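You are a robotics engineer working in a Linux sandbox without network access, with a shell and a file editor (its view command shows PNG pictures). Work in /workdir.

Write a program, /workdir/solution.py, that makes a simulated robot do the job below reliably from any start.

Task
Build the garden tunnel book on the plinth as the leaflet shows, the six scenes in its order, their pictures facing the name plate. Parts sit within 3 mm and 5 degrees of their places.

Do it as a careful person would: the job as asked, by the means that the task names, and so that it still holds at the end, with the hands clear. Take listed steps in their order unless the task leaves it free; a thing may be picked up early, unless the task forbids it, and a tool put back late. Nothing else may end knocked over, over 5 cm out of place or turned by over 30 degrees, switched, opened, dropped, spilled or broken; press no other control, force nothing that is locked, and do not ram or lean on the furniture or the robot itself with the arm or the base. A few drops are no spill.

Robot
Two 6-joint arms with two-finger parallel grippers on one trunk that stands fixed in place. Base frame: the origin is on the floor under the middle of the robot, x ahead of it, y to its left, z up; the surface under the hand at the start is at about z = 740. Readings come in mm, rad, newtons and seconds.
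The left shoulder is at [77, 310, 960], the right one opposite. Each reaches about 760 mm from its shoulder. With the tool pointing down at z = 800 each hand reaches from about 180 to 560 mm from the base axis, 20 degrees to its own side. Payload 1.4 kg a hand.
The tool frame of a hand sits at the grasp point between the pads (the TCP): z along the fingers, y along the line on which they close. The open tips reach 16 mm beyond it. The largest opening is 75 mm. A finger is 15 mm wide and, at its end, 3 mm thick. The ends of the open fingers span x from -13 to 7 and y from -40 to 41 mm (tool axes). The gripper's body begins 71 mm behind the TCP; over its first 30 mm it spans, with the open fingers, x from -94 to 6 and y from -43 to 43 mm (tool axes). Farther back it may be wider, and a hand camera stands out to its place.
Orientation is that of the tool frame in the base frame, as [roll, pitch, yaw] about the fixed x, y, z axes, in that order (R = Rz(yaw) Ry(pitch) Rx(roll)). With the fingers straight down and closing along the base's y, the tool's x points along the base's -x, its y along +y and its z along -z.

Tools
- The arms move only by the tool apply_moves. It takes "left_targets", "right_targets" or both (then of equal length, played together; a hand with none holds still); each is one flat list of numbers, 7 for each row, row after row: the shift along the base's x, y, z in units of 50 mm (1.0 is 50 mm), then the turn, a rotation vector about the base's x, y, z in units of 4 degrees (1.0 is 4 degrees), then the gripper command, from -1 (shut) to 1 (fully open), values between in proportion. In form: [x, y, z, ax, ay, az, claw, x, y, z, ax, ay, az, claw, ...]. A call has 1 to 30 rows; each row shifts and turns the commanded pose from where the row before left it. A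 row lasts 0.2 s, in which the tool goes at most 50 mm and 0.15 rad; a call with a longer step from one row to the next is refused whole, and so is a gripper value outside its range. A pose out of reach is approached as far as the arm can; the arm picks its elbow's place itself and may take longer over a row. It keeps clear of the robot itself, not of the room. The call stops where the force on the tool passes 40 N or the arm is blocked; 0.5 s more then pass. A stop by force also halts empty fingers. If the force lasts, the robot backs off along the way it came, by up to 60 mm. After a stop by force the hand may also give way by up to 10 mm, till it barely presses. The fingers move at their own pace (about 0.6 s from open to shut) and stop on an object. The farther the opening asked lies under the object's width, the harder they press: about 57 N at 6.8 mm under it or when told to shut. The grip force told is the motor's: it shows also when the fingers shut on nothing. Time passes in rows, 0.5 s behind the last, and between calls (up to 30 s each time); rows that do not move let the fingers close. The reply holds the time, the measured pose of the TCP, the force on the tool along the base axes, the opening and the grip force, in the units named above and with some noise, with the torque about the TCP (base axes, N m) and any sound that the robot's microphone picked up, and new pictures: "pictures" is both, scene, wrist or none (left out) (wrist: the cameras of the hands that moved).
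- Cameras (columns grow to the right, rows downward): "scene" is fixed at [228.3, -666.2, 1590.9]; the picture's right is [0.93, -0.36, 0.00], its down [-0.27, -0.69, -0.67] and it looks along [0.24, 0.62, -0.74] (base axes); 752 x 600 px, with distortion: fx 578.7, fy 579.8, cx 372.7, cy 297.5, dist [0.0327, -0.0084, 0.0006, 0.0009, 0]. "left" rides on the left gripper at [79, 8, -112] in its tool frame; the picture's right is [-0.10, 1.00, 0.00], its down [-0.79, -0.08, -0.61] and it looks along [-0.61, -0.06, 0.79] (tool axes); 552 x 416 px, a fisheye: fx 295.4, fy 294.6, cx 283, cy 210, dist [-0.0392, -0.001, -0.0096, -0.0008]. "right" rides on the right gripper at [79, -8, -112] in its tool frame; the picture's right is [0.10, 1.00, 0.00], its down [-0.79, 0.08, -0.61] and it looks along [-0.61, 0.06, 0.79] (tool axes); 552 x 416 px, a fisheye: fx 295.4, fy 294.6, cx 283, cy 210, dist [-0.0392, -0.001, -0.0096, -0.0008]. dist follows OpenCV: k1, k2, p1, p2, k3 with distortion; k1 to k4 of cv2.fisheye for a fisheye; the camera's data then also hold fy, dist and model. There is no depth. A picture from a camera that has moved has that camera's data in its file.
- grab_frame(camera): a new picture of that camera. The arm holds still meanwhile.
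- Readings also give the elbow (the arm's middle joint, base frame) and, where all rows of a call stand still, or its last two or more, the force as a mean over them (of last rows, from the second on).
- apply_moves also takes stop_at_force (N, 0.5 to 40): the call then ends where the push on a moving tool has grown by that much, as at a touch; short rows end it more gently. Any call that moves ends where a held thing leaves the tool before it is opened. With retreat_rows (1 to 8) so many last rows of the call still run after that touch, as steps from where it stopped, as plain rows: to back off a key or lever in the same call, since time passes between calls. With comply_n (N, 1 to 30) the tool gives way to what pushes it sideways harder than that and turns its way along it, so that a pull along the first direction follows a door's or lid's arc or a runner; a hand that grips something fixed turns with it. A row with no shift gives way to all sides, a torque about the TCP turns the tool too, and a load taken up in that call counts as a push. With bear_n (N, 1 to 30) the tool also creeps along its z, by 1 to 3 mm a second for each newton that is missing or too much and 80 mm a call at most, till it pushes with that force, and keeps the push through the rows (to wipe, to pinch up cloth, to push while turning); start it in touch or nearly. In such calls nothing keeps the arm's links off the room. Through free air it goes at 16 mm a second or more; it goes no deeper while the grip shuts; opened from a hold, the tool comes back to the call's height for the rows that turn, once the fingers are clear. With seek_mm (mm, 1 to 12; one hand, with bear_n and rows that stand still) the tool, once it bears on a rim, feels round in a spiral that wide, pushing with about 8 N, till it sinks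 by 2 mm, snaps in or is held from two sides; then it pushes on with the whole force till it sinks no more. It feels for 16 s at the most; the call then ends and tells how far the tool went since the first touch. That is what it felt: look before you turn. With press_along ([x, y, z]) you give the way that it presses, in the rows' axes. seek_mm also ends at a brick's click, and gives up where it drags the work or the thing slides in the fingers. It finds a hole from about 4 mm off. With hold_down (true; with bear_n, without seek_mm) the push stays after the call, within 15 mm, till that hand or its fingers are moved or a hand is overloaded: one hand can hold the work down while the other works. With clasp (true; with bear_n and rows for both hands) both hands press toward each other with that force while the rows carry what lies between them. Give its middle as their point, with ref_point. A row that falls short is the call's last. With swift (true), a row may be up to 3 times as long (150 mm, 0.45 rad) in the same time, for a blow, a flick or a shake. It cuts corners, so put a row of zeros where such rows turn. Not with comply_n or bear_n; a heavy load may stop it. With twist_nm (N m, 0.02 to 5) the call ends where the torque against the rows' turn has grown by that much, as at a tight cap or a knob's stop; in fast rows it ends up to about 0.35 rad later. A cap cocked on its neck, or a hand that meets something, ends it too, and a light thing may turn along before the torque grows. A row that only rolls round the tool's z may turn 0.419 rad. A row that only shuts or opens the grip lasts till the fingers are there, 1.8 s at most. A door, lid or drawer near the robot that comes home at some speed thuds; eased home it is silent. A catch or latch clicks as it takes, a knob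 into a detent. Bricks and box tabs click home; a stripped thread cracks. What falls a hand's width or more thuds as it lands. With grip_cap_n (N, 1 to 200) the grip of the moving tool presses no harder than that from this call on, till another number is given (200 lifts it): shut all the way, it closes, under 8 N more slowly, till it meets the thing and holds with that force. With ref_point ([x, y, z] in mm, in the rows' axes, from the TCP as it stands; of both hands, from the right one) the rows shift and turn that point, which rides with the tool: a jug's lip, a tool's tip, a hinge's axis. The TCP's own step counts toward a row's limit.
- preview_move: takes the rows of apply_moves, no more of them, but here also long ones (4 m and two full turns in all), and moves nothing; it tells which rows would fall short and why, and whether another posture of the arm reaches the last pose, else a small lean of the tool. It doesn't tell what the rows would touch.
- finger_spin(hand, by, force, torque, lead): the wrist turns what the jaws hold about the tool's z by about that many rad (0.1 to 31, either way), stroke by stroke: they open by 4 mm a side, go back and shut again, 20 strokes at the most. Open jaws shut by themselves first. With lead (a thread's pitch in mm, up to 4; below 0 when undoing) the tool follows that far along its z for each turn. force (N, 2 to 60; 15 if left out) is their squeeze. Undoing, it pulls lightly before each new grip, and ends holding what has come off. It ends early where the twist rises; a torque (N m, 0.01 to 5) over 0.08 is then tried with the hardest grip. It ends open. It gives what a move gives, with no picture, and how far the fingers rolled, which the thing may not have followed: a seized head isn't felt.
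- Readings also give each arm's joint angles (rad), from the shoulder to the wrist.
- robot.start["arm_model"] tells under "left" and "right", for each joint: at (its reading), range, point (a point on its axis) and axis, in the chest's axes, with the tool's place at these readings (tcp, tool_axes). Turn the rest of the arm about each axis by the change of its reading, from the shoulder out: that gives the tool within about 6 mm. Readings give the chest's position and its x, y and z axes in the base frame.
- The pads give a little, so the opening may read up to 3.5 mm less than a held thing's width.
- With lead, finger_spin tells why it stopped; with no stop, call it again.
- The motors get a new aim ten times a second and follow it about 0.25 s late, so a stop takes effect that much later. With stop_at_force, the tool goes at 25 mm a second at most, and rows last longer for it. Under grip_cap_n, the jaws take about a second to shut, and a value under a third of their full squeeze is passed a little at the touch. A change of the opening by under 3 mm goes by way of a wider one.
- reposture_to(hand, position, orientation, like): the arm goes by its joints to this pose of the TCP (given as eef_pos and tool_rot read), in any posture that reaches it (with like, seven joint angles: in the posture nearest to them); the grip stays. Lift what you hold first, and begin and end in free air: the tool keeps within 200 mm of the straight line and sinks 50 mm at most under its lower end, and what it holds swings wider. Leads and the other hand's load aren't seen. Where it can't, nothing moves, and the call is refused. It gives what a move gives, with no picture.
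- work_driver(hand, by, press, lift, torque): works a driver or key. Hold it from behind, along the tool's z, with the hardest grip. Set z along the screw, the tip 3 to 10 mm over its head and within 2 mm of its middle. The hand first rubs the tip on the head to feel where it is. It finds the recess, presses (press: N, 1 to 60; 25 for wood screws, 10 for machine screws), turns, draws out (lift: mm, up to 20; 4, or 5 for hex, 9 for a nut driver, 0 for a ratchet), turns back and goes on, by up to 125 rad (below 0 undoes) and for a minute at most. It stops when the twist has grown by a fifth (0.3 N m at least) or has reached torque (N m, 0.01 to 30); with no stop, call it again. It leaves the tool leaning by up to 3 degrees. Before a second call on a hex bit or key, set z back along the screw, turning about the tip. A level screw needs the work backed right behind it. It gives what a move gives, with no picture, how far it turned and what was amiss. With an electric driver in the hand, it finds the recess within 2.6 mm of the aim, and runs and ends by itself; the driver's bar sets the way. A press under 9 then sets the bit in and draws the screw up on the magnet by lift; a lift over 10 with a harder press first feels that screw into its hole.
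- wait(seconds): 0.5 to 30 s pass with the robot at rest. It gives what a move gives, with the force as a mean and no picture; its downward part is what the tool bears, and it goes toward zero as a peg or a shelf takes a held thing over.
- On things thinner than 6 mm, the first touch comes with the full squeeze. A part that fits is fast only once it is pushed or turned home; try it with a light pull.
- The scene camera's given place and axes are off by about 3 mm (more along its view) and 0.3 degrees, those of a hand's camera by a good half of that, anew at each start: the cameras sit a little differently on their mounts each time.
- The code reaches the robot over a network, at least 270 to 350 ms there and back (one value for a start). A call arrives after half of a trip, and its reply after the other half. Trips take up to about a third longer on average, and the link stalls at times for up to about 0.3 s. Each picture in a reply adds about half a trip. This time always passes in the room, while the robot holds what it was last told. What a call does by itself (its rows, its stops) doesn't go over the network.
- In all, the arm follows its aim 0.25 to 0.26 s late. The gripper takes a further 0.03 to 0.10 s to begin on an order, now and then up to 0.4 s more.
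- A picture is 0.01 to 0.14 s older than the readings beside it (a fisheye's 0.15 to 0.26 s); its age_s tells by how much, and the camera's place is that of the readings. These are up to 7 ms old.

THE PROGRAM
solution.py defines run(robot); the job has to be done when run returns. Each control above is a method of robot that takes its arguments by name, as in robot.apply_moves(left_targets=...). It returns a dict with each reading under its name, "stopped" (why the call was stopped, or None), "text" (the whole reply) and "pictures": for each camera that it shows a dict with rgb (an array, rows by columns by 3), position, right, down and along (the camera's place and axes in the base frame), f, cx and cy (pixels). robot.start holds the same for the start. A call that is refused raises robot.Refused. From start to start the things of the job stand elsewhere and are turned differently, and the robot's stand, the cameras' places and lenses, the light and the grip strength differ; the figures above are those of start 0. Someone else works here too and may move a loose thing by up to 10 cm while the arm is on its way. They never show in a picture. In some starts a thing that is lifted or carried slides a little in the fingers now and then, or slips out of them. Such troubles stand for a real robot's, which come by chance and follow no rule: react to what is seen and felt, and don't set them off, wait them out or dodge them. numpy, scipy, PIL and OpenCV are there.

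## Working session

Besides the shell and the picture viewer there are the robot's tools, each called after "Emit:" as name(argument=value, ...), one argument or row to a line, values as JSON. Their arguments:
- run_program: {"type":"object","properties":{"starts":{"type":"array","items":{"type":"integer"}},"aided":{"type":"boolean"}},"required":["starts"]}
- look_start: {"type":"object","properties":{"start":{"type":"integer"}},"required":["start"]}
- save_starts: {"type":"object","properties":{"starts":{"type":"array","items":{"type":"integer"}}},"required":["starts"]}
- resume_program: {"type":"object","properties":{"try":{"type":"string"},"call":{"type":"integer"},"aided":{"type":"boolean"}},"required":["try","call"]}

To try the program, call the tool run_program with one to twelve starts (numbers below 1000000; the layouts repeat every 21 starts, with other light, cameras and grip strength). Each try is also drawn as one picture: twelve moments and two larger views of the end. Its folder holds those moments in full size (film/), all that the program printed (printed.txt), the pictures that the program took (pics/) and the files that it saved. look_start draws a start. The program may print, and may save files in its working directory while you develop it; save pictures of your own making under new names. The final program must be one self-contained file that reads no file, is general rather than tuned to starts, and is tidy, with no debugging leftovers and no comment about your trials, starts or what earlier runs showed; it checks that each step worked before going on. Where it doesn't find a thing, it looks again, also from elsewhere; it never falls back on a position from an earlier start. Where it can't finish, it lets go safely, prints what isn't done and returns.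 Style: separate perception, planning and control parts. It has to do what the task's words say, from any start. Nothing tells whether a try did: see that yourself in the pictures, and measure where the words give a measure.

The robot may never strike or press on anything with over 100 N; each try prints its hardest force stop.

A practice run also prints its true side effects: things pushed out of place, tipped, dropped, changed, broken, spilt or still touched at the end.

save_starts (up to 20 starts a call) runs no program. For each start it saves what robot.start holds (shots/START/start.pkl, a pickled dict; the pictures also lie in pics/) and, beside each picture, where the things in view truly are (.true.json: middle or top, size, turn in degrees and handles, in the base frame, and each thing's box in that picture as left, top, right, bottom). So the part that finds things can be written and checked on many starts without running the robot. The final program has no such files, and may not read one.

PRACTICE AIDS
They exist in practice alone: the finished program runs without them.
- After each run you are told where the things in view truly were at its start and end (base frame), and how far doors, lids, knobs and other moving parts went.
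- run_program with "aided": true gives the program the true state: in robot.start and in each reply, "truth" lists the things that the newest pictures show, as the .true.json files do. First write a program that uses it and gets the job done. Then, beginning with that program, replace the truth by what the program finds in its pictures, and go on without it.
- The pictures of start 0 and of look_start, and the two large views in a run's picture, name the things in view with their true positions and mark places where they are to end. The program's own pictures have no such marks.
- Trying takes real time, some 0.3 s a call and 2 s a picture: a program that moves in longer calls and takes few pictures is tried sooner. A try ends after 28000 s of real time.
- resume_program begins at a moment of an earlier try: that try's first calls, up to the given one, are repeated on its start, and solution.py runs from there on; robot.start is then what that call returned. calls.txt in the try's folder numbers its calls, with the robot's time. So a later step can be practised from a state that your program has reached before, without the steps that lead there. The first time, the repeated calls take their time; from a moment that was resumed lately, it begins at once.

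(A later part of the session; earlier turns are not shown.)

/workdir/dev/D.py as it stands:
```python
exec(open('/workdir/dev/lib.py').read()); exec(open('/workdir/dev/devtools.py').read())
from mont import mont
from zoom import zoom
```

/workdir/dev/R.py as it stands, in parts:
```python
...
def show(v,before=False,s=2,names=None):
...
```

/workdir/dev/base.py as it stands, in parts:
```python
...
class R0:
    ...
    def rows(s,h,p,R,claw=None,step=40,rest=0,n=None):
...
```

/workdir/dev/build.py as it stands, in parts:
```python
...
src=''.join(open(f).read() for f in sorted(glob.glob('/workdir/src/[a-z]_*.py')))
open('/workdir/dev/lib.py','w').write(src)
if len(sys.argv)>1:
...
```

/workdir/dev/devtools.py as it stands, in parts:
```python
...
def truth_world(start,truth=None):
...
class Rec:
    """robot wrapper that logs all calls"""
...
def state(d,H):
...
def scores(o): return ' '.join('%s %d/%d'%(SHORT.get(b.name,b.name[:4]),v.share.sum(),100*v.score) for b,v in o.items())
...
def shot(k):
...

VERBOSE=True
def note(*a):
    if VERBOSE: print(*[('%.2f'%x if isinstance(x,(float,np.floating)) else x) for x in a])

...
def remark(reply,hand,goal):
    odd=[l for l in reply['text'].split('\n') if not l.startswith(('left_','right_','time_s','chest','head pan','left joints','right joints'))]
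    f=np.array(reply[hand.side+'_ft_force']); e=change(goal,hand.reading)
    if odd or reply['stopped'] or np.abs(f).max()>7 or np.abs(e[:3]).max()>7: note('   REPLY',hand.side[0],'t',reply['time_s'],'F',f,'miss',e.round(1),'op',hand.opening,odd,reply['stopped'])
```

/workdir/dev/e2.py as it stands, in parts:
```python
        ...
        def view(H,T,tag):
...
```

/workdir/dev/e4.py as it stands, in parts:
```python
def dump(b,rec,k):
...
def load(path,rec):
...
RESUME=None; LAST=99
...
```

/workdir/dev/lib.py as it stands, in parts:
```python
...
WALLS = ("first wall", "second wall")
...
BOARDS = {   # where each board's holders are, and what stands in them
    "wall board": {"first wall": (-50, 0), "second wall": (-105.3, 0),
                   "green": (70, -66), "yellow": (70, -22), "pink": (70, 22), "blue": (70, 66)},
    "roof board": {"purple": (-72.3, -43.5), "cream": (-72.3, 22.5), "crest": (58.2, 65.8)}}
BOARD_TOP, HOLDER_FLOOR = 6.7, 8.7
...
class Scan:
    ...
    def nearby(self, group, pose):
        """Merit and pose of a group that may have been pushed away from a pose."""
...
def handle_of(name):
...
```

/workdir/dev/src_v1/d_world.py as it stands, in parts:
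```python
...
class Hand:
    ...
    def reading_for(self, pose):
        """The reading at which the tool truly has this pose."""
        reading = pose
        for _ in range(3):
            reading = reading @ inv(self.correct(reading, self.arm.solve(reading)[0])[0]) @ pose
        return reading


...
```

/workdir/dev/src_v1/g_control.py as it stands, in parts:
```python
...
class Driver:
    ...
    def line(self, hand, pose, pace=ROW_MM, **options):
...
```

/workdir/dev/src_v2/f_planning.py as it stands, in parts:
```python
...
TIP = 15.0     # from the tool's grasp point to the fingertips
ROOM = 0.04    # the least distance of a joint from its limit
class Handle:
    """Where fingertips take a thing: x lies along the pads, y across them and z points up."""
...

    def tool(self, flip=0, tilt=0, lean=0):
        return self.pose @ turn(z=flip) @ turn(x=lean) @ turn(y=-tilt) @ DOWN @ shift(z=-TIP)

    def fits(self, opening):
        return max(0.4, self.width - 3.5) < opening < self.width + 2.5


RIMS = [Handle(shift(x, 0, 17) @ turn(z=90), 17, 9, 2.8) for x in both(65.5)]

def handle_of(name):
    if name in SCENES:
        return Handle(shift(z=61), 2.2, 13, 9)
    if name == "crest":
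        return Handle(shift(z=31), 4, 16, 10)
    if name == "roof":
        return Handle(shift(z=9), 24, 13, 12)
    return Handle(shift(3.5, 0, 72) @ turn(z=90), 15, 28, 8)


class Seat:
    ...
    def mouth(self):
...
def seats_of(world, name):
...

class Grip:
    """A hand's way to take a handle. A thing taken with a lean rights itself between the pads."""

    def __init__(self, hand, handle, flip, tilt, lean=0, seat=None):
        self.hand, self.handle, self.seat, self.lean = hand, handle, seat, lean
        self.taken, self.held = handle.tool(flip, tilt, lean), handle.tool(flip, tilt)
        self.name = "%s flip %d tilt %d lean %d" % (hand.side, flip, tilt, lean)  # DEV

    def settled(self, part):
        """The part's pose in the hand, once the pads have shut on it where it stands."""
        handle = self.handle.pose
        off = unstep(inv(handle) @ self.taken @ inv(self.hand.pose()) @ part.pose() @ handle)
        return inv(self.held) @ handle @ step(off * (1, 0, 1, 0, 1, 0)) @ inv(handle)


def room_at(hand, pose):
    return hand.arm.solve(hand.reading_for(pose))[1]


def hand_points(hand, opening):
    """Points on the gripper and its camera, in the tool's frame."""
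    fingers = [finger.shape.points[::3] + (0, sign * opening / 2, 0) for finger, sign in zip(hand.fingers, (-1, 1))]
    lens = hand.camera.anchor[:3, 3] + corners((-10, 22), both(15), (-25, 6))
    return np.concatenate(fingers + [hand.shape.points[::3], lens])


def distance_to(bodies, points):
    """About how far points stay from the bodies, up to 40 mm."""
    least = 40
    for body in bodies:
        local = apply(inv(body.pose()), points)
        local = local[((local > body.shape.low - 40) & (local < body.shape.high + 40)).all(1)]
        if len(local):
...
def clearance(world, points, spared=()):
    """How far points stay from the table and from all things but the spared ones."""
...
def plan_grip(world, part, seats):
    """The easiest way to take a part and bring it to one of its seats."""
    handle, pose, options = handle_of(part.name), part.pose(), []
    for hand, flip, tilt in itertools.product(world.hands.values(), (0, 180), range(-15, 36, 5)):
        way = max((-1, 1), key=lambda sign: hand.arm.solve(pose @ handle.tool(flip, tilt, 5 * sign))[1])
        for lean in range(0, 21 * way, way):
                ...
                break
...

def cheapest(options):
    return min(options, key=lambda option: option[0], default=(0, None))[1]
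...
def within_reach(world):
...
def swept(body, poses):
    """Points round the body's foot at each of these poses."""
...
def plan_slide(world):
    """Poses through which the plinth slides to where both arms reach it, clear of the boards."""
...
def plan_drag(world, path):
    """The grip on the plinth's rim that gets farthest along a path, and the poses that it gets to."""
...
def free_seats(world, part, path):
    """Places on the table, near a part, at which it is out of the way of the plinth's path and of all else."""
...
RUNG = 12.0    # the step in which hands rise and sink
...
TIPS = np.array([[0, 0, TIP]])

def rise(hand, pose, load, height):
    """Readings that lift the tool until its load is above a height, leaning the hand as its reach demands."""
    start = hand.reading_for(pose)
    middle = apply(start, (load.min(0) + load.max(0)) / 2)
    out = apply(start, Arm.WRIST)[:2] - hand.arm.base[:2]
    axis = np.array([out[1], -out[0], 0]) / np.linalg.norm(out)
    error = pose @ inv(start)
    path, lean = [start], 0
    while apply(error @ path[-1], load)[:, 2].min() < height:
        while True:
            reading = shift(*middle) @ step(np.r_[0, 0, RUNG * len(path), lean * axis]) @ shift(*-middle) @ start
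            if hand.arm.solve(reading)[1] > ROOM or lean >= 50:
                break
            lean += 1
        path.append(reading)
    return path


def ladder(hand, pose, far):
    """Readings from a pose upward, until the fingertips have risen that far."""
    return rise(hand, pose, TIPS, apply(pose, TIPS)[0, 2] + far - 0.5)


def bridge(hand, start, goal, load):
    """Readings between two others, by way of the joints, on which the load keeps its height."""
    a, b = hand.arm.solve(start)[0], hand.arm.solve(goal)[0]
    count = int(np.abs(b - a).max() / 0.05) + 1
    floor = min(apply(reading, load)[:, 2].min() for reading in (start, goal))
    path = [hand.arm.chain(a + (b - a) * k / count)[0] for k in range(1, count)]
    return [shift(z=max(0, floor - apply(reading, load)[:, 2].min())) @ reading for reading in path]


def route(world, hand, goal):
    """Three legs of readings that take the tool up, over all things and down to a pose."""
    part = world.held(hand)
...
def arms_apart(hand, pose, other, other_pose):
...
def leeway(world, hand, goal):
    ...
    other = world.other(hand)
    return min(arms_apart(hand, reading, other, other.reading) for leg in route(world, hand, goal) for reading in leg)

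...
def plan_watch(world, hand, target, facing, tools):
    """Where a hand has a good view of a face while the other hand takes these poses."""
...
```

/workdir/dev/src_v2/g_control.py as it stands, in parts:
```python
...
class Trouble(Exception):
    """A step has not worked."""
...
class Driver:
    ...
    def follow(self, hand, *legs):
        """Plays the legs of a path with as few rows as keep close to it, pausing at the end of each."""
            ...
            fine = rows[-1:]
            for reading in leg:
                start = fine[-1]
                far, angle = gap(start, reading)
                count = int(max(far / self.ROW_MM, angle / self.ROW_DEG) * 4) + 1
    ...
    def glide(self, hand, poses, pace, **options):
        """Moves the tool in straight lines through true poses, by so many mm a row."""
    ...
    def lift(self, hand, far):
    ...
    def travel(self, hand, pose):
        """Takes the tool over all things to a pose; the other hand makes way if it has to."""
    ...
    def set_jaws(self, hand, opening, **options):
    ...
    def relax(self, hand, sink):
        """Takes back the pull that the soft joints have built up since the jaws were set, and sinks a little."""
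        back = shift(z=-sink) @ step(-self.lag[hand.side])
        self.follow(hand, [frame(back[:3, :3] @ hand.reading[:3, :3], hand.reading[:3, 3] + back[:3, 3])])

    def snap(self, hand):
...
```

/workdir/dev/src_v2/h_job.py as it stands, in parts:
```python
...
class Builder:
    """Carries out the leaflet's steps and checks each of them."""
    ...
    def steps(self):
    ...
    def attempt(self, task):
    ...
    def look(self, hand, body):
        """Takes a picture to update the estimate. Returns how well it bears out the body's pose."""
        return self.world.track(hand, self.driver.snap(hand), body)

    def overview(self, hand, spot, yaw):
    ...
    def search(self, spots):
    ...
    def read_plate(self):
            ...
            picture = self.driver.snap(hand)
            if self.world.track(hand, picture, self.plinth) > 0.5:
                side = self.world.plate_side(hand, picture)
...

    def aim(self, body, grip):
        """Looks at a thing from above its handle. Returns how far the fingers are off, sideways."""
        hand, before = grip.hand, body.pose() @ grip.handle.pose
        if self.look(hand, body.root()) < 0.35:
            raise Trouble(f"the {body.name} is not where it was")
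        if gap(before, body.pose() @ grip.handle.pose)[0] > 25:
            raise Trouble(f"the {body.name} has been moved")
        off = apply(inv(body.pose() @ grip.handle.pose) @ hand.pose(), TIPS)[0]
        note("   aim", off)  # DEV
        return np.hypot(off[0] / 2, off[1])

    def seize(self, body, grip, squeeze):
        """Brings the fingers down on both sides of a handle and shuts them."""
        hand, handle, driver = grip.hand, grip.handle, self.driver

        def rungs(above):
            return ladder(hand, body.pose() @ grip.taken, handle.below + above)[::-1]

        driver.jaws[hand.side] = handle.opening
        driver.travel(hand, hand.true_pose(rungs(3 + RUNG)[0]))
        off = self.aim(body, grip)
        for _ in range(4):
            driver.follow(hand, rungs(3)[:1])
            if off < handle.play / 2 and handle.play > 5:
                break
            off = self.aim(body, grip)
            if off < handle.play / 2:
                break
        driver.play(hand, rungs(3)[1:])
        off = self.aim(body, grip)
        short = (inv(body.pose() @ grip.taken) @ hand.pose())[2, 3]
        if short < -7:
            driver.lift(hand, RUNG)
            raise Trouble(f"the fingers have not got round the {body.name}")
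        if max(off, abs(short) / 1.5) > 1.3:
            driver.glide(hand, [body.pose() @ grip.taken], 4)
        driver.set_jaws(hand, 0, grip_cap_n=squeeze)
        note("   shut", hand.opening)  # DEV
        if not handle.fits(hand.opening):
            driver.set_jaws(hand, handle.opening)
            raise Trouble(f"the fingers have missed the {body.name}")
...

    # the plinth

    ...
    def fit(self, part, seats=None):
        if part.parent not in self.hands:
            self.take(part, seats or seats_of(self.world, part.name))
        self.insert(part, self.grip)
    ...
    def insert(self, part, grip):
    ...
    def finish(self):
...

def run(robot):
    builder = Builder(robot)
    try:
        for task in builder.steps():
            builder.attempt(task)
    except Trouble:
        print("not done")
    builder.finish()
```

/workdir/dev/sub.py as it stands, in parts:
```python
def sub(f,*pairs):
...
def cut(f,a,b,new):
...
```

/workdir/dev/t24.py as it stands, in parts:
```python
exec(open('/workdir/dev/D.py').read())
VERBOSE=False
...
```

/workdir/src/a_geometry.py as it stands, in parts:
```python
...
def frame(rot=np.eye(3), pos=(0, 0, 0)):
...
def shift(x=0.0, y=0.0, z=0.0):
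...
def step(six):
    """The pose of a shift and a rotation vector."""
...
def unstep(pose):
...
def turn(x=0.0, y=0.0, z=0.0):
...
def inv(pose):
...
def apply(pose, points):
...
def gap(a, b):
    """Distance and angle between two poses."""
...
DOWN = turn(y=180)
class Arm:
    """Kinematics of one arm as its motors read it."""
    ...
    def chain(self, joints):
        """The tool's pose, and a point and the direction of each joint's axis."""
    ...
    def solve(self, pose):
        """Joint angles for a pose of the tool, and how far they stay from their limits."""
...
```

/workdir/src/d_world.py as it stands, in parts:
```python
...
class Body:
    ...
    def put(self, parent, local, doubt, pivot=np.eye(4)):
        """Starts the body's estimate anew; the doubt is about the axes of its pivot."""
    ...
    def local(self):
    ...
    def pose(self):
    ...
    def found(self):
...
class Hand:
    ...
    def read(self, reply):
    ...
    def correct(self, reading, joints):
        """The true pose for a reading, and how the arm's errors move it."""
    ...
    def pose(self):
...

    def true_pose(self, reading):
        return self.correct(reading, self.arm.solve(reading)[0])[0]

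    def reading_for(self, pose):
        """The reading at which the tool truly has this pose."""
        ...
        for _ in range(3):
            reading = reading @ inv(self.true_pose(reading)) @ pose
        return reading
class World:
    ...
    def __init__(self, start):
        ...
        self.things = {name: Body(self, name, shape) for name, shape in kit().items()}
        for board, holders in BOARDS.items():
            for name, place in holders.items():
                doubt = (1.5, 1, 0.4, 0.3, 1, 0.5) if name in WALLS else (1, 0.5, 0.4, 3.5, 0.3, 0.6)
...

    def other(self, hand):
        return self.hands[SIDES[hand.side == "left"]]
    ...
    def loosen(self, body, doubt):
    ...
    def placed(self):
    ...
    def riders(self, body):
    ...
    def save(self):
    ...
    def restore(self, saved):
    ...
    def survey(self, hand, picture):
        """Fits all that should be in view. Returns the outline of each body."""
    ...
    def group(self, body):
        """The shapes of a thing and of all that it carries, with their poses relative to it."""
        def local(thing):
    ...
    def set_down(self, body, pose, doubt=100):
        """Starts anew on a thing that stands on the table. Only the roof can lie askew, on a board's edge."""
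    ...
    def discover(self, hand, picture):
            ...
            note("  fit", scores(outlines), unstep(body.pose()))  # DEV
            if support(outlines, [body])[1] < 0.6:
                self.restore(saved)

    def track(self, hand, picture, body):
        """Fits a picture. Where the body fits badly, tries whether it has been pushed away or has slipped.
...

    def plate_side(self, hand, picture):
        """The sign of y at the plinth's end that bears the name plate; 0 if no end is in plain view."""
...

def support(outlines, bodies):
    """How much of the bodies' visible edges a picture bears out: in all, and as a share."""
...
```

```bash
cd /workdir; cat > /tmp/p.py <<'E'
import sys; sys.path.insert(0,'/workdir/dev')
from sub import *
P='src/f_planning.py'
sub(P,
('''    def tool(self, flip=0, tilt=0, lean=0):
        return self.pose @ turn(z=flip) @ turn(x=lean) @ turn(y=-tilt) @ DOWN @ shift(z=-TIP)
''','''    def tool(self, flip, tilt):
        return self.pose @ turn(z=flip) @ turn(y=-tilt) @ DOWN @ shift(z=-TIP)
'''),
("return Handle(shift(z=9), 24, 13, 12)","return Handle(shift(z=11.5), 24, 11, 12)"),
('''def room_at(hand, pose):
    return hand.arm.solve(hand.reading_for(pose))[1]
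''','''def room_at(hand, *poses):
    """How far the joints stay from their limits at these poses, both truly and as they are read."""
    return hand.arm.room(*poses, *map(hand.reading_for, poses))
'''))
cut(P,'class Grip:','def room_at','''class Grip:
    """A hand's way to hold a handle."""

    def __init__(self, hand, handle, flip, tilt, seat=None):
        self.hand, self.handle, self.seat = hand, handle, seat
        self.held = handle.tool(flip, tilt)
        self.name = "%s flip %d tilt %d" % (hand.side, flip, tilt)  # DEV

    def closing(self, pose):
        """Where the jaws shut on a thing, which they tip about its foot as far as the arm's reach demands.
        Returns that pose of the tool, the angle and the joints' room."""
        def tool(lean):
            return pose @ step(np.r_[0, 0, 0, lean * self.handle.pose[:3, 0]]) @ self.held

        way = max((-1, 1), key=lambda sign: self.hand.arm.room(tool(5 * sign)))
        for lean in range(25):
            room = room_at(self.hand, tool(way * lean), shift(z=10) @ tool(way * lean))
            if room > ROOM or room < -1.2:
                break
        return tool(way * lean), lean, room

    def settled(self, part):
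        """The part's pose in the hand, once the pads have shut on it where it stands."""
        axes = frame(self.handle.pose[:3, :3])
        off = unstep(inv(axes) @ self.held @ inv(self.hand.pose()) @ part.pose() @ axes)
        return inv(self.held) @ axes @ step(off * (1, 0, 1, 0, 1, 0)) @ inv(axes)

    def holds(self):
        return max(0.4, self.handle.width - 3.5) < self.hand.opening < self.handle.width + 2.5


''')
sub(P,('''

    def fits(self, opening):
        return max(0.4, self.width - 3.5) < opening < self.width + 2.5
''','''
'''))
cut(P,'''        way = max((-1, 1), key=lambda sign: hand.arm.solve(pose @ handle''','def cheapest','''        tool, lean, room = Grip(hand, handle, flip, tilt).closing(pose)
        if room < ROOM or clearance(world, apply(tool, hand_points(hand, handle.opening)), [part]) < 2:
            continue
        for seat in seats:
            grip = Grip(hand, handle, flip, tilt, seat)
            low = seat.pose() @ grip.held
            far = room_at(hand, low, shift(z=seat.depth + 12) @ low)
            if far > ROOM and clearance(world, apply(low, hand_points(hand, handle.width + 7)), [part]) > 1.5:
                cost = abs(tilt - 8) / 10 + lean / 2 + 10 * max(0, 0.15 - room) + 10 * max(0, 0.25 - far)
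                options.append((cost, grip))
    return cheapest(options)


''')
cut(P,'def rise(hand','def route(','''def rise(hand, pose, load, height):
    """Poses that lift the tool until its load is above a height. The hand leans as its reach demands."""
    middle = apply(pose, (load.min(0) + load.max(0)) / 2)
    out = apply(pose, Arm.WRIST)[:2] - hand.arm.base[:2]
    axis = np.array([out[1], -out[0], 0]) / np.linalg.norm(out)
    path, lean = [], 0
    while not path or apply(path[-1], load)[:, 2].min() < height:
        rung = shift(*middle) @ step(np.r_[0, 0, RUNG * len(path), lean * axis]) @ shift(*-middle) @ pose
        if lean >= 50 or room_at(hand, rung) > ROOM:
            path.append(rung)
        else:
            lean += 1
    return path


def ladder(hand, pose, far):
    """Poses from one upward, until the fingertips have risen that far."""
    return rise(hand, pose, TIPS, apply(pose, TIPS)[0, 2] + far - 0.5)


def bridge(hand, start, goal, load):
    """Poses between two others, by way of the joints, on which the load keeps its height."""
    a, b = hand.arm.solve(start)[0], hand.arm.solve(goal)[0]
    count = int(np.abs(b - a).max() / 0.05) + 1
    floor = min(apply(pose, load)[:, 2].min() for pose in (start, goal))
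    path = [hand.arm.chain(a + (b - a) * k / count)[0] for k in range(1, count)]
    return [shift(z=max(0, floor - apply(pose, load)[:, 2].min())) @ pose for pose in path]


''')
sub(P,('Three legs of readings that','Three legs of poses that'),
("    return min(arms_apart(hand, reading, other, other.reading) for leg in route(world, hand, goal) for reading in leg)",
 "    return min(arms_apart(hand, pose, other, other.pose()) for leg in route(world, hand, goal) for pose in leg)"))

C='src/g_control.py'
sub(C,('''            for reading in leg:
                start = fine[-1]
''','''            for reading in map(hand.reading_for, leg):
                start = fine[-1]
'''),
('''        back = shift(z=-sink) @ step(-self.lag[hand.side])
        self.follow(hand, [frame(back[:3, :3] @ hand.reading[:3, :3], hand.reading[:3, 3] + back[:3, 3])])
''','''        back, pose = shift(z=-sink) @ step(-self.lag[hand.side]), hand.pose()
        self.follow(hand, [frame(back[:3, :3] @ pose[:3, :3], pose[:3, 3] + back[:3, 3])])
'''))

W='src/d_world.py'
cut(W,'''        for board, holders in BOARDS.items():
            for name, place''','    def other(','''        for holders in BOARDS.values():
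            for name in holders:
                self.stand(self.things[name])

    def stand(self, part, lean=0):
        """Starts anew on a part that stands in its holder, where a thin one can lean either way."""
        board = next(name for name in BOARDS if part.name in BOARDS[name])
        doubt = (1.5, 1, 0.4, 0.3, 1, 0.5) if part.name in WALLS else (1, 0.5, 0.4, 1 if lean else 3.5, 0.3, 0.6)
        part.put(self.things[board], shift(*BOARDS[board][part.name], HOLDER_FLOOR) @ turn(x=lean), doubt)

    def jostle(self, body):
        """Allows for what a touch may have done to a thing on the table and to the parts in its holders."""
        if not body.parent:
            self.loosen(body, (2.5, 2.5, 0, 0, 0, 0.8))
        if body.name in BOARDS:
            for part in self.riders(body):
                self.stand(part)

''')
sub(W,('''    def true_pose(self, reading):
        return self.correct(reading, self.arm.solve(reading)[0])[0]

''',''),
("            reading = reading @ inv(self.true_pose(reading)) @ pose","            reading = reading @ inv(self.correct(reading, self.arm.solve(reading)[0])[0]) @ pose"),
("            if support(outlines, [body])[1] < 0.6:","            if support(outlines, [body]) < 0.6:"))
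cut(W,'    def track(self','    def plate_side','''    def guesses(self, hand, picture, body):
        """The ways in which a body may have moved unseen, each as a change of the estimate."""
        def pushed():
            scan = self.scan(hand, picture, [body] + self.riders(body))
            self.set_down(body, scan.nearby(self.group(body), body.pose())[1])

        if not body.parent:
            return [pushed]
        if isinstance(body.parent, Hand):
            return [lambda: self.loosen(body, (8, 0.5, 8, 2, 12, 1))]
        if body.parent.name in BOARDS:
            return [lambda: self.stand(body, 4), lambda: self.stand(body, -4)]
        return [lambda: self.loosen(body, (3, 3, 6, 3, 3, 2))]

    def track(self, hand, picture, body):
        """Fits a picture. Where the body or its carrier fits badly, tries whether it has moved.
        Returns the outline of each body in view."""
        prior = self.save()
        outlines = self.survey(hand, picture)
        for thing in dict.fromkeys([body.root(), body]):
            bodies = [thing] + self.riders(thing)
            for guess in self.guesses(hand, picture, thing):
                length, share = extent(outlines, bodies), support(outlines, bodies)
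                if length < 30 or share > 0.5:
                    break
                fitted = self.save()
                self.restore(prior)
                guess()
                changed = self.save()
                others = self.survey(hand, picture)
                better = support(others, bodies)
                note("   second guess", thing.name, length, share, extent(others, bodies), better)  # DEV
                if better > 0.5 and better * extent(others, bodies) > 1.3 * share * length + 10:
                    prior, outlines = changed, others
                else:
                    self.restore(fitted)
        note("   look", hand.side[0], body.name, scores(outlines))  # DEV
        return outlines

''')
cut(W,'def support(',None,'''def extent(outlines, bodies):
    """How many points along the bodies' edges a picture should show."""
    return sum(outlines[body].share.sum() for body in bodies if body in outlines)


def support(outlines, bodies):
    """The share of the bodies' visible edges that a picture bears out."""
    hits = sum(outlines[body].share @ outlines[body].hits for body in bodies if body in outlines)
    return hits / max(extent(outlines, bodies), 1)
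''')

J='src/h_job.py'
sub(J,('''        """Takes a picture to update the estimate. Returns how well it bears out the body's pose."""
        return self.world.track(hand, self.driver.snap(hand), body)
''','''        """Takes a picture to update the estimate. Returns how well it bears out the body and its carrier."""
        root = body.root()
        return support(self.world.track(hand, self.driver.snap(hand), body), [root] + self.world.riders(root))
'''),
("            if self.world.track(hand, picture, self.plinth) > 0.5:","            if support(self.world.track(hand, picture, self.plinth), [self.plinth]) > 0.5:"))
cut(J,'    def aim(self','    # the plinth','''    def aim(self, body, grip):
        """Looks at a thing from above its handle. Returns where the fingertips are, in the handle's axes."""
        hand, before = grip.hand, body.pose() @ grip.handle.pose
        if self.look(hand, body) < 0.35:
            raise Trouble(f"the {body.name} is not where it was")
        if gap(before, body.pose() @ grip.handle.pose)[0] > 25:
            raise Trouble(f"the {body.name} has been moved")
        off = apply(inv(body.pose() @ grip.handle.pose) @ hand.pose(), TIPS)[0]
        note("   aim", off, "lean", unstep(body.local())[3], "joints", hand.joints)  # DEV
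        return off

    def seize(self, body, grip, squeeze):
        """Brings the fingers down on both sides of a handle and shuts them."""
        hand, handle, driver = grip.hand, grip.handle, self.driver

        def rungs(above):
            return ladder(hand, body.pose() @ grip.held, handle.below + above)[::-1]

        def centred():
            off = self.aim(body, grip)
            return np.hypot(off[0] / 2, off[1]) < handle.play / 2

        driver.jaws[hand.side] = handle.opening
        driver.travel(hand, rungs(3 + RUNG)[0])
        sure = centred() and handle.play > 5
        for _ in range(4):
            driver.follow(hand, rungs(3)[:1])
            if sure or centred():
                break
        driver.glide(hand, rungs(3)[1:], 1.2 * RUNG)
        if self.aim(body, grip)[2] > 7:
            driver.lift(hand, RUNG)
            raise Trouble(f"the fingers have not got round the {body.name}")
        tool, lean, _ = grip.closing(body.pose())
        note("   closing lean", lean, "abs", unstep(inv(body.root().pose()) @ tool @ inv(grip.held))[3])  # DEV
        if np.linalg.norm(unstep(inv(tool) @ hand.pose())[:3] / (2, 1, 1.5)) > 1.4:
            driver.glide(hand, [tool], 4)
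        driver.set_jaws(hand, 0, grip_cap_n=8 if lean > 2 else squeeze)
        note("   shut", hand.opening, unstep(inv(tool) @ hand.pose()))  # DEV
        if not grip.holds():
            driver.set_jaws(hand, handle.opening)
            raise Trouble(f"the fingers have missed the {body.name}")
        return lean > 2

    def take(self, part, seats):
        grip = self.grip = plan_grip(self.world, part, seats)
        if not grip:
            raise Trouble(f"no hand reaches the {part.name} and its place")
        note("take", part.name, grip.name)  # DEV
        hand, carrier = grip.hand, part.root()
        try:
            gently = self.seize(part, grip, 30)
            part.put(hand, grip.settled(part), (1.5, 0.4, 1.5, 1.5, 2, 0.8), grip.handle.pose)
        finally:
            self.world.jostle(carrier)
        self.driver.glide(hand, [shift(z=10) @ hand.pose()], 5, rest=0)
        self.driver.lift(hand, RUNG)
        if gently:
            self.driver.set_jaws(hand, 0, grip_cap_n=30)
        self.check_hold(part)
        self.look(hand, part)

    def check_hold(self, part):
        if not self.grip.holds():
            raise Trouble(f"the {part.name} has slipped out")

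    def retrieve(self, part):
        """Looks for a part that has fallen, first under the hand and where it was taken."""
        hand = self.grip.hand
        if part.parent is hand:
            self.spots = [self.source, part.pose()[:2, 3]]
            part.parent = part.anchor = None
            self.driver.set_jaws(hand, self.grip.handle.opening)
            self.driver.lift(hand, 4 * RUNG)
        self.search(self.spots)

''')
sub(J,('''        if part.parent not in self.hands:
            self.take(part''','''        if not part.found() or part.parent in self.hands and not self.grip.holds():
            self.retrieve(part)
        if part.parent not in self.hands:
            self.source = part.pose()[:2, 3]
            self.take(part'''))
sub('dev/devtools.py',("    if VERBOSE: print(*[('%.2f'%x if isinstance(x,(float,np.floating)) else x) for x in a])",
"    if VERBOSE: _print(*[('%.2f'%x if isinstance(x,(float,np.floating)) else x) for x in a],file=NOTES,flush=True)"),
("VERBOSE=True\n","VERBOSE=True; NOTES=sys.stdout; _print=print\n"),
("'head pan',","'head pan','stops so far',"))
cut('dev/e4.py','def run(robot)',None,'''def run(robot):
    global NOTES,print
    NOTES=open('notes.txt','w'); k=0
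    def print(*a): note('!!',*a); _print('[%d/%d]'%(k,rec.n),' '.join(map(str,a))[:110])
    rec=Rec(robot)
    b,first=load(RESUME,rec) if RESUME else (Builder(rec),0)
    try:
        for k,task in list(enumerate(b.steps()))[first:LAST]:
            note('== step',k,'call',rec.n,'t',rec.last['time_s'],'real',round(time.time()-rec.t0),'cpu',round(time.process_time())); dump(b,rec,k); rec.tag=k
            b.attempt(task)
        if LAST==99: b.finish()
    except Trouble: print('NOT DONE')
    finally:
        rec.save()
        for t in b.world.placed(): note(t.name,unstep(t.pose()))
''')
E
python /tmp/p.py; python dev/build.py; cat > dev/t16.py <<'E'
exec(open('/workdir/dev/D.py').read())
for k in range(int(sys.argv[1]),int(sys.argv[2])):
  for err in map(float,sys.argv[3:]):
    st,T=shot(k); w=truth_world(st,list(T.values())); P=w.things['plinth']; roof=w.things['roof']; t=time.time(); line='%d %+.0f '%(k,err)
    for H in w.hands.values(): w.state[H.rows[3]]=err
    w.state=w.state.copy()
    for it in range(4):
        if within_reach(w): break
        path=plan_slide(w); dr=distance_to([roof],swept(P,path))
        if dr<8:
            g=plan_grip(w,roof,free_seats(w,roof,path)); line+='roof %s -> %s '%(g.name,unstep(g.seat.local)[[0,1,5]].round()); w.set_down(roof,g.seat.local)
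        else:
            g,p=plan_drag(w,path); line+='drag %s n%d; '%(g and g.name,len(p))
            if not g: break
            w.set_down(P,p[-1])
    for n in Builder.ORDER:
        g=plan_grip(w,w.things[n],seats_of(w,n))
        if not g: line+=n+' NONE; '; break
        M=g.seat.mouth(); v=plan_watch(w,w.other(g.hand),M[:3,3]+(0,0,10),(M@g.handle.pose)[:3,1],[M@shift(z=z)@g.held for z in (-g.seat.depth,40)]); lean=g.closing(w.things[n].pose())[1]
        line+='%s %s%s%s; '%(n[:3],g.name,' /%d'%lean if lean else '','' if v is not None else ' NOVIEW'); w.things[n].put(g.seat.carrier,g.seat.local,np.ones(6))
    print(line.replace('flip ','').replace('tilt ','').replace('left ','L').replace('right ','R'),'%.0fs'%(time.time()-t),flush=True)
E
export OMP_NUM_THREADS=1 OPENBLAS_NUM_THREADS=1; (timeout 550 python dev/t16.py 0 11 -5.5 4 > /tmp/a.txt 2>&1 &  timeout 550 python dev/t16.py 11 21 -5.5 4 > /tmp/b.txt 2>&1; wait); cat /tmp/a.txt /tmp/b.txt
```

```text
0 -6 drag L180 0 n12; fir L0 10; sec L0 15; blu L180 10 /12; yel L180 10; gre L180 10; pur R0 10; pin L180 10 /4; cre R180 0 /3; roo R180 10; cre R180 0 /12;  7s
0 +4 drag L0 0 n12; fir L0 10; sec L0 10; blu L180 5 /7; yel L180 10; gre L180 10; pur R0 10; pin L180 5; cre R0 10; roo R180 10; cre R180 5 /9;  7s
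1 -6 drag L0 0 n12; fir L0 15; sec L0 20; blu L0 10 /11; yel L0 10; gre L0 10; pur R180 10; pin L0 10 /3; cre R0 -15 /3; roo R180 10; cre R0 5 /10;  8s
1 +4 drag L0 0 n12; fir L0 10; sec L0 15; blu L0 5 /7; yel L0 10; gre L0 10; pur R180 10; pin L0 10; cre R0 -15; roo R180 10; cre R0 5 /5;  7s
2 -6 roof L0 10 -> [320. 240.  37.] drag R0 30 n12; fir L0 10; sec L0 10; blu L0 15 /12; yel L0 10; gre L0 10; pur R180 10; pin L0 30 /2; cre R0 5 /2; roo L0 10; cre R180 5 /10;  9s
2 +4 roof L0 10 -> [320. 240.  37.] drag R0 30 n12; fir L0 10; sec L0 10; blu L0 15 /8; yel L0 10; gre L0 10; pur R0 10; pin L0 20; cre R0 10; roo L0 10; cre R180 5 /5;  9s
3 -6 drag R180 25 n12; fir L0 10; sec L0 15; blu L180 10 /10; yel L180 10; gre L180 10; pur R0 10; pin L180 10 /2; cre R0 15 /5; roo R0 10; cre R0 10 /9;  6s
3 +4 drag R180 20 n12; fir L0 10; sec L0 10; blu L180 5 /6; yel L180 10; gre L180 10; pur R0 10; pin L180 10; cre R0 5; roo R0 10; cre R180 5 /5;  6s
4 -6 drag L0 0 n12; fir L0 15; sec L0 15; blu L180 10 /12; yel L180 10; gre L180 10; pur R0 10; pin L180 10 /5; cre R180 0 /4; roo R180 10; cre R180 0 /11;  7s
4 +4 drag L0 0 n12; fir L0 10; sec L0 10; blu L180 5 /8; yel L180 10; gre L180 10; pur R0 10; pin L180 10 /1; cre R0 10; roo R180 10; cre R180 5 /7;  7s
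5 -6 drag L0 0 n12; fir L0 15; sec L0 15; blu L180 10 /8; yel L180 10; gre L180 10; pur R0 5; pin L180 10 /1; cream NONE;  5s
5 +4 drag L0 0 n12; fir L0 10; sec L0 15; blu L180 10 /5; yel L180 10; gre L180 10; pur R0 5; pin L180 10; cre R0 5 /7; roo R0 10; cre R0 10 /11;  7s
6 -6 drag L180 0 n12; fir L0 10; sec L0 15; blu L0 10 /9; yel L0 10; gre L0 10; pur R180 10; pin L0 10 /1; cre R0 0 /6; roo R0 10; cre R180 10 /12;  7s
6 +4 drag L180 0 n12; fir L0 10; sec L0 10; blu L0 10 /5; yel L0 10; gre L0 10; pur R0 10; pin L0 10; cre R0 5 /3; roo R0 10; cre R0 10 /8;  7s
7 -6 drag L180 0 n12; fir L0 10; sec L0 10; blu L0 10 /9; yel L0 10; gre L0 10; pur R180 10; pin L0 10 /2; cre R0 5 /5; roo R0 10; cre R180 10 /13;  7s
7 +4 drag L180 0 n12; fir L0 10; sec L0 10; blu L0 10 /5; yel L0 10; gre L0 10; pur R0 10; pin L0 10; cre R0 5 /1; roo R0 10; cre R180 5 /8;  7s
8 -6 drag L180 0 n12; fir L0 15; sec L0 20; blu L0 10 /7; yel L0 10; gre L0 10; pur R0 5; pin L0 10; cre R0 -15 /7; roo R0 10; cre R180 10 /14;  6s
8 +4 drag L180 0 n12; fir L0 10; sec L0 15; blu L0 10 /3; yel L0 10; gre L0 10; pur R180 10; pin L0 10; cre R0 5 /7; roo R0 10; cre R0 5 /10;  6s
9 -6 drag L0 0 n12; fir L0 15; sec L0 20; blu L0 10 /12; yel L0 10; gre L0 10; pur R180 10; pin L0 10 /4; cre R180 10 /3; roo R0 10; cre R180 5 /12;  7s
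9 +4 drag L0 0 n12; fir L0 10; sec L0 15; blu L0 10 /8; yel L0 10; gre L0 10; pur R0 10; pin L0 10; cre R180 10; roo R0 10; cre R180 5 /7;  7s
10 -6 drag L0 0 n12; fir L0 10; sec L0 15; blu L0 15 /12; yel L0 10; gre L0 10; pur R180 10; pin L0 10 /5; cre R0 5 /3; roo R0 10; cre R180 10 /9;  7s
10 +4 drag L0 0 n12; fir L0 10; sec L0 10; blu L0 15 /8; yel L0 10; gre L0 10; pur R0 10; pin L0 10 /1; cre R0 5; roo R0 10; cre R180 5 /5;  7s
11 -6 drag L180 15 n12; fir L0 15; sec L0 15; blu L180 5 /11; yel L180 10; gre L180 10; pur R0 5; pin L180 5 /3; cream NONE;  5s
11 +4 drag L180 10 n12; fir L0 10; sec L0 10; blu L180 5 /7; yel L180 10; gre L180 10; pur R180 5; pin L180 5; cre R0 -5 /3; roo R0 10; cre R0 5 /7;  7s
12 -6 drag L180 5 n12; fir L0 15; sec L0 15; blu L0 10 /12; yel L0 10; gre L0 10; pur R180 10; pin L0 10 /4; cre R0 0 /7; roo R180 10; cre R180 10 /14;  7s
12 +4 drag L180 0 n12; fir L0 10; sec L0 15; blu L0 10 /8; yel L0 10; gre L0 10; pur R0 10; pin L0 10; cre R0 5 /3; roo R180 10; cre R180 5 /10;  6s
13 -6 drag L0 0 n12; fir L0 10; sec L0 15; blu L180 10 /7; yel L180 10; gre L180 10; pur R0 10; pin L180 10; cre R180 0 /7; roo R180 10; cre R180 5 /12;  7s
13 +4 drag L0 0 n12; fir L0 10; sec L0 10; blu L180 10 /3; yel L180 10; gre L180 10; pur R0 10; pin L180 10; cre R0 5 /1; roo R180 10; cre R180 5 /8;  7s
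14 -6 drag L180 5 n12; fir L0 10; sec L0 15; blu L180 10 /9; yel L180 10; gre L180 10; pur R0 10; pin L180 10 /1; cream NONE;  5s
14 +4 drag L180 0 n12; fir L0 10; sec L0 10; blu L180 10 /5; yel L180 10; gre L180 10; pur R0 10; pin L180 10; cre R0 5 /3; roo R0 10; cre R180 10 /7;  7s
15 -6 drag L180 0 n12; fir L0 15; sec L0 25; blu L180 10 /6; yel L180 10; gre L180 10; pur R0 5; pin L180 10; cre R180 0 /15; roo R180 10; cre R0 0 /16;  7s
15 +4 drag L180 0 n12; fir L0 10; sec L0 20; blu L180 10 /2; yel L180 10; gre L180 10; pur R0 10; pin L180 10; cre R0 5 /7; roo R180 10; cre R0 10 /11;  8s
16 -6 drag L180 0 n12; fir L0 10; sec L0 10; blu L180 10 /13; yel L180 10; gre L180 10; pur R0 10; pin L180 10 /6; cre R180 0 /6; roo R180 10; cre R0 10 /11;  7s
16 +4 drag L0 0 n12; fir L0 10; sec L0 10; blu L180 5 /9; yel L180 10; gre L180 10; pur R0 10; pin L180 5 /1; cre R0 5; roo R180 10; cre R0 10 /7;  8s
17 -6 drag R180 0 n12; fir L0 15; sec L0 20; blu L180 10 /9; yel L180 10; gre L180 10; pur R0 10; pin L180 10 /1; cre R180 0 /3; roo R0 10; cre R180 5 /12;  6s
17 +4 drag L0 0 n12; fir L0 10; sec L0 15; blu L180 10 /5; yel L180 10; gre L180 10; pur R0 10; pin L180 10; cre R0 10; roo R0 10; cre R180 5 /8;  7s
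18 -6 drag R0 0 n12; fir L0 15; sec L0 15; blu L0 10 /14; yel L0 10; gre L0 10; pur R180 10; pin L0 10 /6; cre R0 5 /7; roo R180 10; cre R180 10 /16;  7s
18 +4 drag R0 0 n12; fir L0 10; sec L0 10; blu L0 10 /10; yel L0 10; gre L0 10; pur R0 10; pin L0 10 /2; cre R0 5 /3; roo R180 10; cre R180 5 /11;  7s
19 -6 drag L180 0 n12; fir L0 15; sec L0 15; blu L180 10 /11; yel L180 10; gre L180 10; pur R0 10; pin L180 10 /3; cre R180 0 /11; roo R0 10; cre R0 10 /10;  7s
19 +4 drag L180 0 n12; fir L0 10; sec L0 10; blu L180 5 /7; yel L180 10; gre L180 10; pur R0 10; pin L180 10; cre R0 5 /2; roo R0 10; cre R0 5 /6;  6s
20 -6 drag L0 0 n12; fir L0 15; sec L0 15; blu L0 20 /13; yel L0 10; gre L0 10; pur R180 10; pin L0 10 /7; cre R0 5 /4; roo R0 10; cre R180 5 /12;  8s
20 +4 drag L0 0 n12; fir L0 10; sec L0 10; blu L0 20 /9; yel L0 10; gre L0 10; pur R0 10; pin L0 10 /3; cre R0 5; roo R0 10; cre R180 5 /7;  9s
```

```bash
cd /workdir; cat > dev/t25.py <<'E'
exec(open('/workdir/dev/D.py').read())
for k in (5,11,15,19):
    st,T=shot(k); w=truth_world(st,list(T.values())); P=w.things['plinth']
    for H in w.hands.values(): w.state[H.rows[3]]=-5.5
    w.state=w.state.copy(); w.set_down(P,plan_slide(w)[-1]); print(k,unstep(P.pose()))
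    for n in Builder.ORDER[:7]: s=seats_of(w,n)[0]; w.things[n].put(s.carrier,s.local,np.ones(6))
    H=w.hands['right']; s=seats_of(w,'cream')[0]
    for flip in (0,180):
        for tilt in (-15,0,15,30):
            g=Grip(H,handle_of('cream'),flip,tilt); tool,lean,room=g.closing(w.things['cream'].pose())
            print('  ',flip,tilt,'pick',lean,'%.2f'%room,H.arm.solve(H.reading_for(tool))[0],'seat',*[H.arm.solve(H.reading_for(shift(z=z)@s.pose()@g.held))[0][2:] for z in (0,76,88)])
E
python dev/t25.py
```

```text
5 [324.68   0.   740.     0.     0.   131.41]
   0 -15 pick 7 0.07 [0.2  1.15 0.77 1.15 1.33 1.74] seat [ 1.09  1.28  1.82 -1.29] [ 0.86  1.55  1.82 -1.29] [ 0.8   1.6   1.82 -1.29]
   0 0 pick 10 0.10 [0.29 1.1  0.8  1.16 1.61 1.82] seat [ 1.19  1.2   1.57 -1.39] [ 0.95  1.48  1.57 -1.39] [ 0.89  1.53  1.57 -1.39]
   0 15 pick 14 0.09 [0.39 1.1  0.8  1.2  1.9  1.94] seat [ 1.24  1.17  1.31 -1.49] [ 1.    1.45  1.31 -1.49] [ 0.94  1.5   1.31 -1.49]
   0 30 pick 0 -1.52 [0.43 1.42 0.24 1.8  2.05 2.02] seat [ 1.24  1.19  1.05 -1.61] [ 1.01  1.46  1.05 -1.61] [ 0.96  1.51  1.05 -1.61]
   180 -15 pick 0 -1.63 [ 0.49  1.45  0.24  1.67  1.81 -1.1 ] seat [1.24 1.17 1.31 1.45] [1.04 1.43 1.31 1.45] [0.99 1.47 1.31 1.45]
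   180 0 pick 0 -1.20 [ 0.42  1.41  0.24  1.59  1.57 -1.18] seat [1.25 1.17 1.57 1.55] [1.02 1.45 1.57 1.55] [0.97 1.5  1.57 1.55]
   180 15 pick 11 0.09 [ 0.37  1.1   0.79  1.08  1.39 -1.24] seat [1.21 1.23 1.83 1.66] [0.96 1.51 1.83 1.66] [0.9  1.56 1.83 1.66]
   180 30 pick 8 0.11 [ 0.28  1.1   0.81  1.06  1.1  -1.3 ] seat [1.12 1.34 2.08 1.79] [0.86 1.62 2.08 1.79] [0.79 1.68 2.08 1.79]
11 [312.58  24.   740.     0.     0.   132.46]
   0 -15 pick 4 0.06 [0.14 1.15 0.76 1.19 1.34 1.84] seat [ 0.96  1.35  1.82 -1.26] [ 0.67  1.64  1.82 -1.26] [ 0.58  1.71  1.82 -1.26]
   0 0 pick 8 0.06 [0.23 1.12 0.76 1.22 1.62 1.92] seat [ 1.09  1.24  1.57 -1.36] [ 0.82  1.53  1.57 -1.36] [ 0.75  1.59  1.57 -1.36]
   0 15 pick 24 -0.02 [0.37 0.87 1.29 0.83 2.   2.07] seat [ 1.17  1.19  1.31 -1.45] [ 0.91  1.48  1.31 -1.45] [ 0.85  1.53  1.31 -1.45]
   0 30 pick 0 -1.55 [0.36 1.42 0.24 1.84 2.03 2.12] seat [ 1.19  1.19  1.05 -1.56] [ 0.95  1.47  1.05 -1.56] [ 0.9   1.52  1.05 -1.56]
   180 -15 pick 0 -1.68 [ 0.42  1.45  0.24  1.69  1.79 -1.01] seat [1.2  1.18 1.31 1.49] [0.99 1.44 1.31 1.49] [0.94 1.49 1.31 1.49]
   180 0 pick 16 0.07 [ 0.41  1.13  0.78  1.09  1.71 -1.05] seat [1.18 1.2  1.57 1.59] [0.94 1.48 1.57 1.59] [0.88 1.53 1.57 1.59]
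   180 15 pick 10 0.09 [ 0.31  1.1   0.79  1.08  1.41 -1.14] seat [1.12 1.28 1.83 1.7 ] [0.85 1.57 1.83 1.7 ] [0.78 1.62 1.83 1.7 ]
   180 30 pick 5 0.06 [ 0.21  1.12  0.77  1.08  1.11 -1.2 ] seat [0.99 1.41 2.08 1.83] [0.68 1.72 2.08 1.83] [0.58 1.79 2.08 1.83]
15 [324.68   0.   740.     0.     0.   131.41]
   0 -15 pick 8 0.11 [0.23 1.13 0.81 1.12 1.33 1.7 ] seat [ 1.09  1.28  1.82 -1.29] [ 0.86  1.55  1.82 -1.29] [ 0.8   1.6   1.82 -1.29]
   0 0 pick 10 0.11 [0.32 1.1  0.81 1.16 1.61 1.78] seat [ 1.19  1.2   1.57 -1.39] [ 0.95  1.48  1.57 -1.39] [ 0.89  1.53  1.57 -1.39]
   0 15 pick 13 0.07 [0.41 1.11 0.78 1.22 1.89 1.89] seat [ 1.24  1.17  1.31 -1.49] [ 1.    1.45  1.31 -1.49] [ 0.94  1.5   1.31 -1.49]
   0 30 pick 0 -1.42 [0.46 1.42 0.24 1.78 2.06 1.98] seat [ 1.24  1.19  1.05 -1.61] [ 1.01  1.46  1.05 -1.61] [ 0.96  1.51  1.05 -1.61]
   180 -15 pick 0 -1.52 [ 0.52  1.44  0.24  1.66  1.81 -1.14] seat [1.24 1.17 1.31 1.45] [1.04 1.43 1.31 1.45] [0.99 1.47 1.31 1.45]
   180 0 pick 15 0.10 [ 0.49  1.11  0.81  1.08  1.67 -1.19] seat [1.25 1.17 1.57 1.55] [1.02 1.45 1.57 1.55] [0.97 1.5  1.57 1.55]
   180 15 pick 11 0.12 [ 0.4   1.09  0.82  1.07  1.37 -1.28] seat [1.21 1.23 1.83 1.66] [0.96 1.51 1.83 1.66] [0.9  1.56 1.83 1.66]
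   180 30 pick 8 0.09 [ 0.3   1.11  0.8   1.09  1.09 -1.35] seat [1.12 1.34 2.08 1.79] [0.86 1.62 2.08 1.79] [0.79 1.68 2.08 1.79]
19 [324.58   0.   740.     0.     0.   131.41]
   0 -15 pick 2 0.05 [0.09 1.15 0.76 1.26 1.32 1.72] seat [ 1.09  1.28  1.82 -1.29] [ 0.86  1.55  1.82 -1.29] [ 0.8   1.6   1.82 -1.29]
   0 0 pick 5 0.08 [0.19 1.1  0.78 1.26 1.59 1.81] seat [ 1.19  1.2   1.57 -1.39] [ 0.95  1.48  1.57 -1.39] [ 0.89  1.53  1.57 -1.39]
   0 15 pick 9 0.08 [0.29 1.09 0.79 1.29 1.87 1.92] seat [ 1.24  1.17  1.31 -1.49] [ 1.    1.45  1.31 -1.49] [ 0.94  1.5   1.31 -1.49]
   0 30 pick 24 -0.08 [0.42 0.91 1.23 0.98 2.22 2.12] seat [ 1.24  1.19  1.05 -1.61] [ 1.01  1.46  1.05 -1.61] [ 0.96  1.51  1.05 -1.61]
   180 -15 pick 17 0.08 [ 0.46  1.16  0.78  1.17  1.94 -1.04] seat [1.24 1.17 1.31 1.45] [1.04 1.43 1.31 1.45] [0.99 1.47 1.31 1.45]
   180 0 pick 11 0.11 [ 0.37  1.1   0.82  1.15  1.65 -1.16] seat [1.25 1.17 1.57 1.55] [1.02 1.45 1.57 1.55] [0.97 1.5  1.57 1.55]
   180 15 pick 6 0.07 [ 0.27  1.1   0.78  1.18  1.35 -1.25] seat [1.21 1.23 1.83 1.66] [0.96 1.51 1.83 1.66] [0.9  1.56 1.83 1.66]
   180 30 pick 3 0.08 [ 0.17  1.11  0.79  1.17  1.07 -1.32] seat [1.12 1.34 2.08 1.79] [0.86 1.62 2.08 1.79] [0.79 1.68 2.08 1.79]
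```

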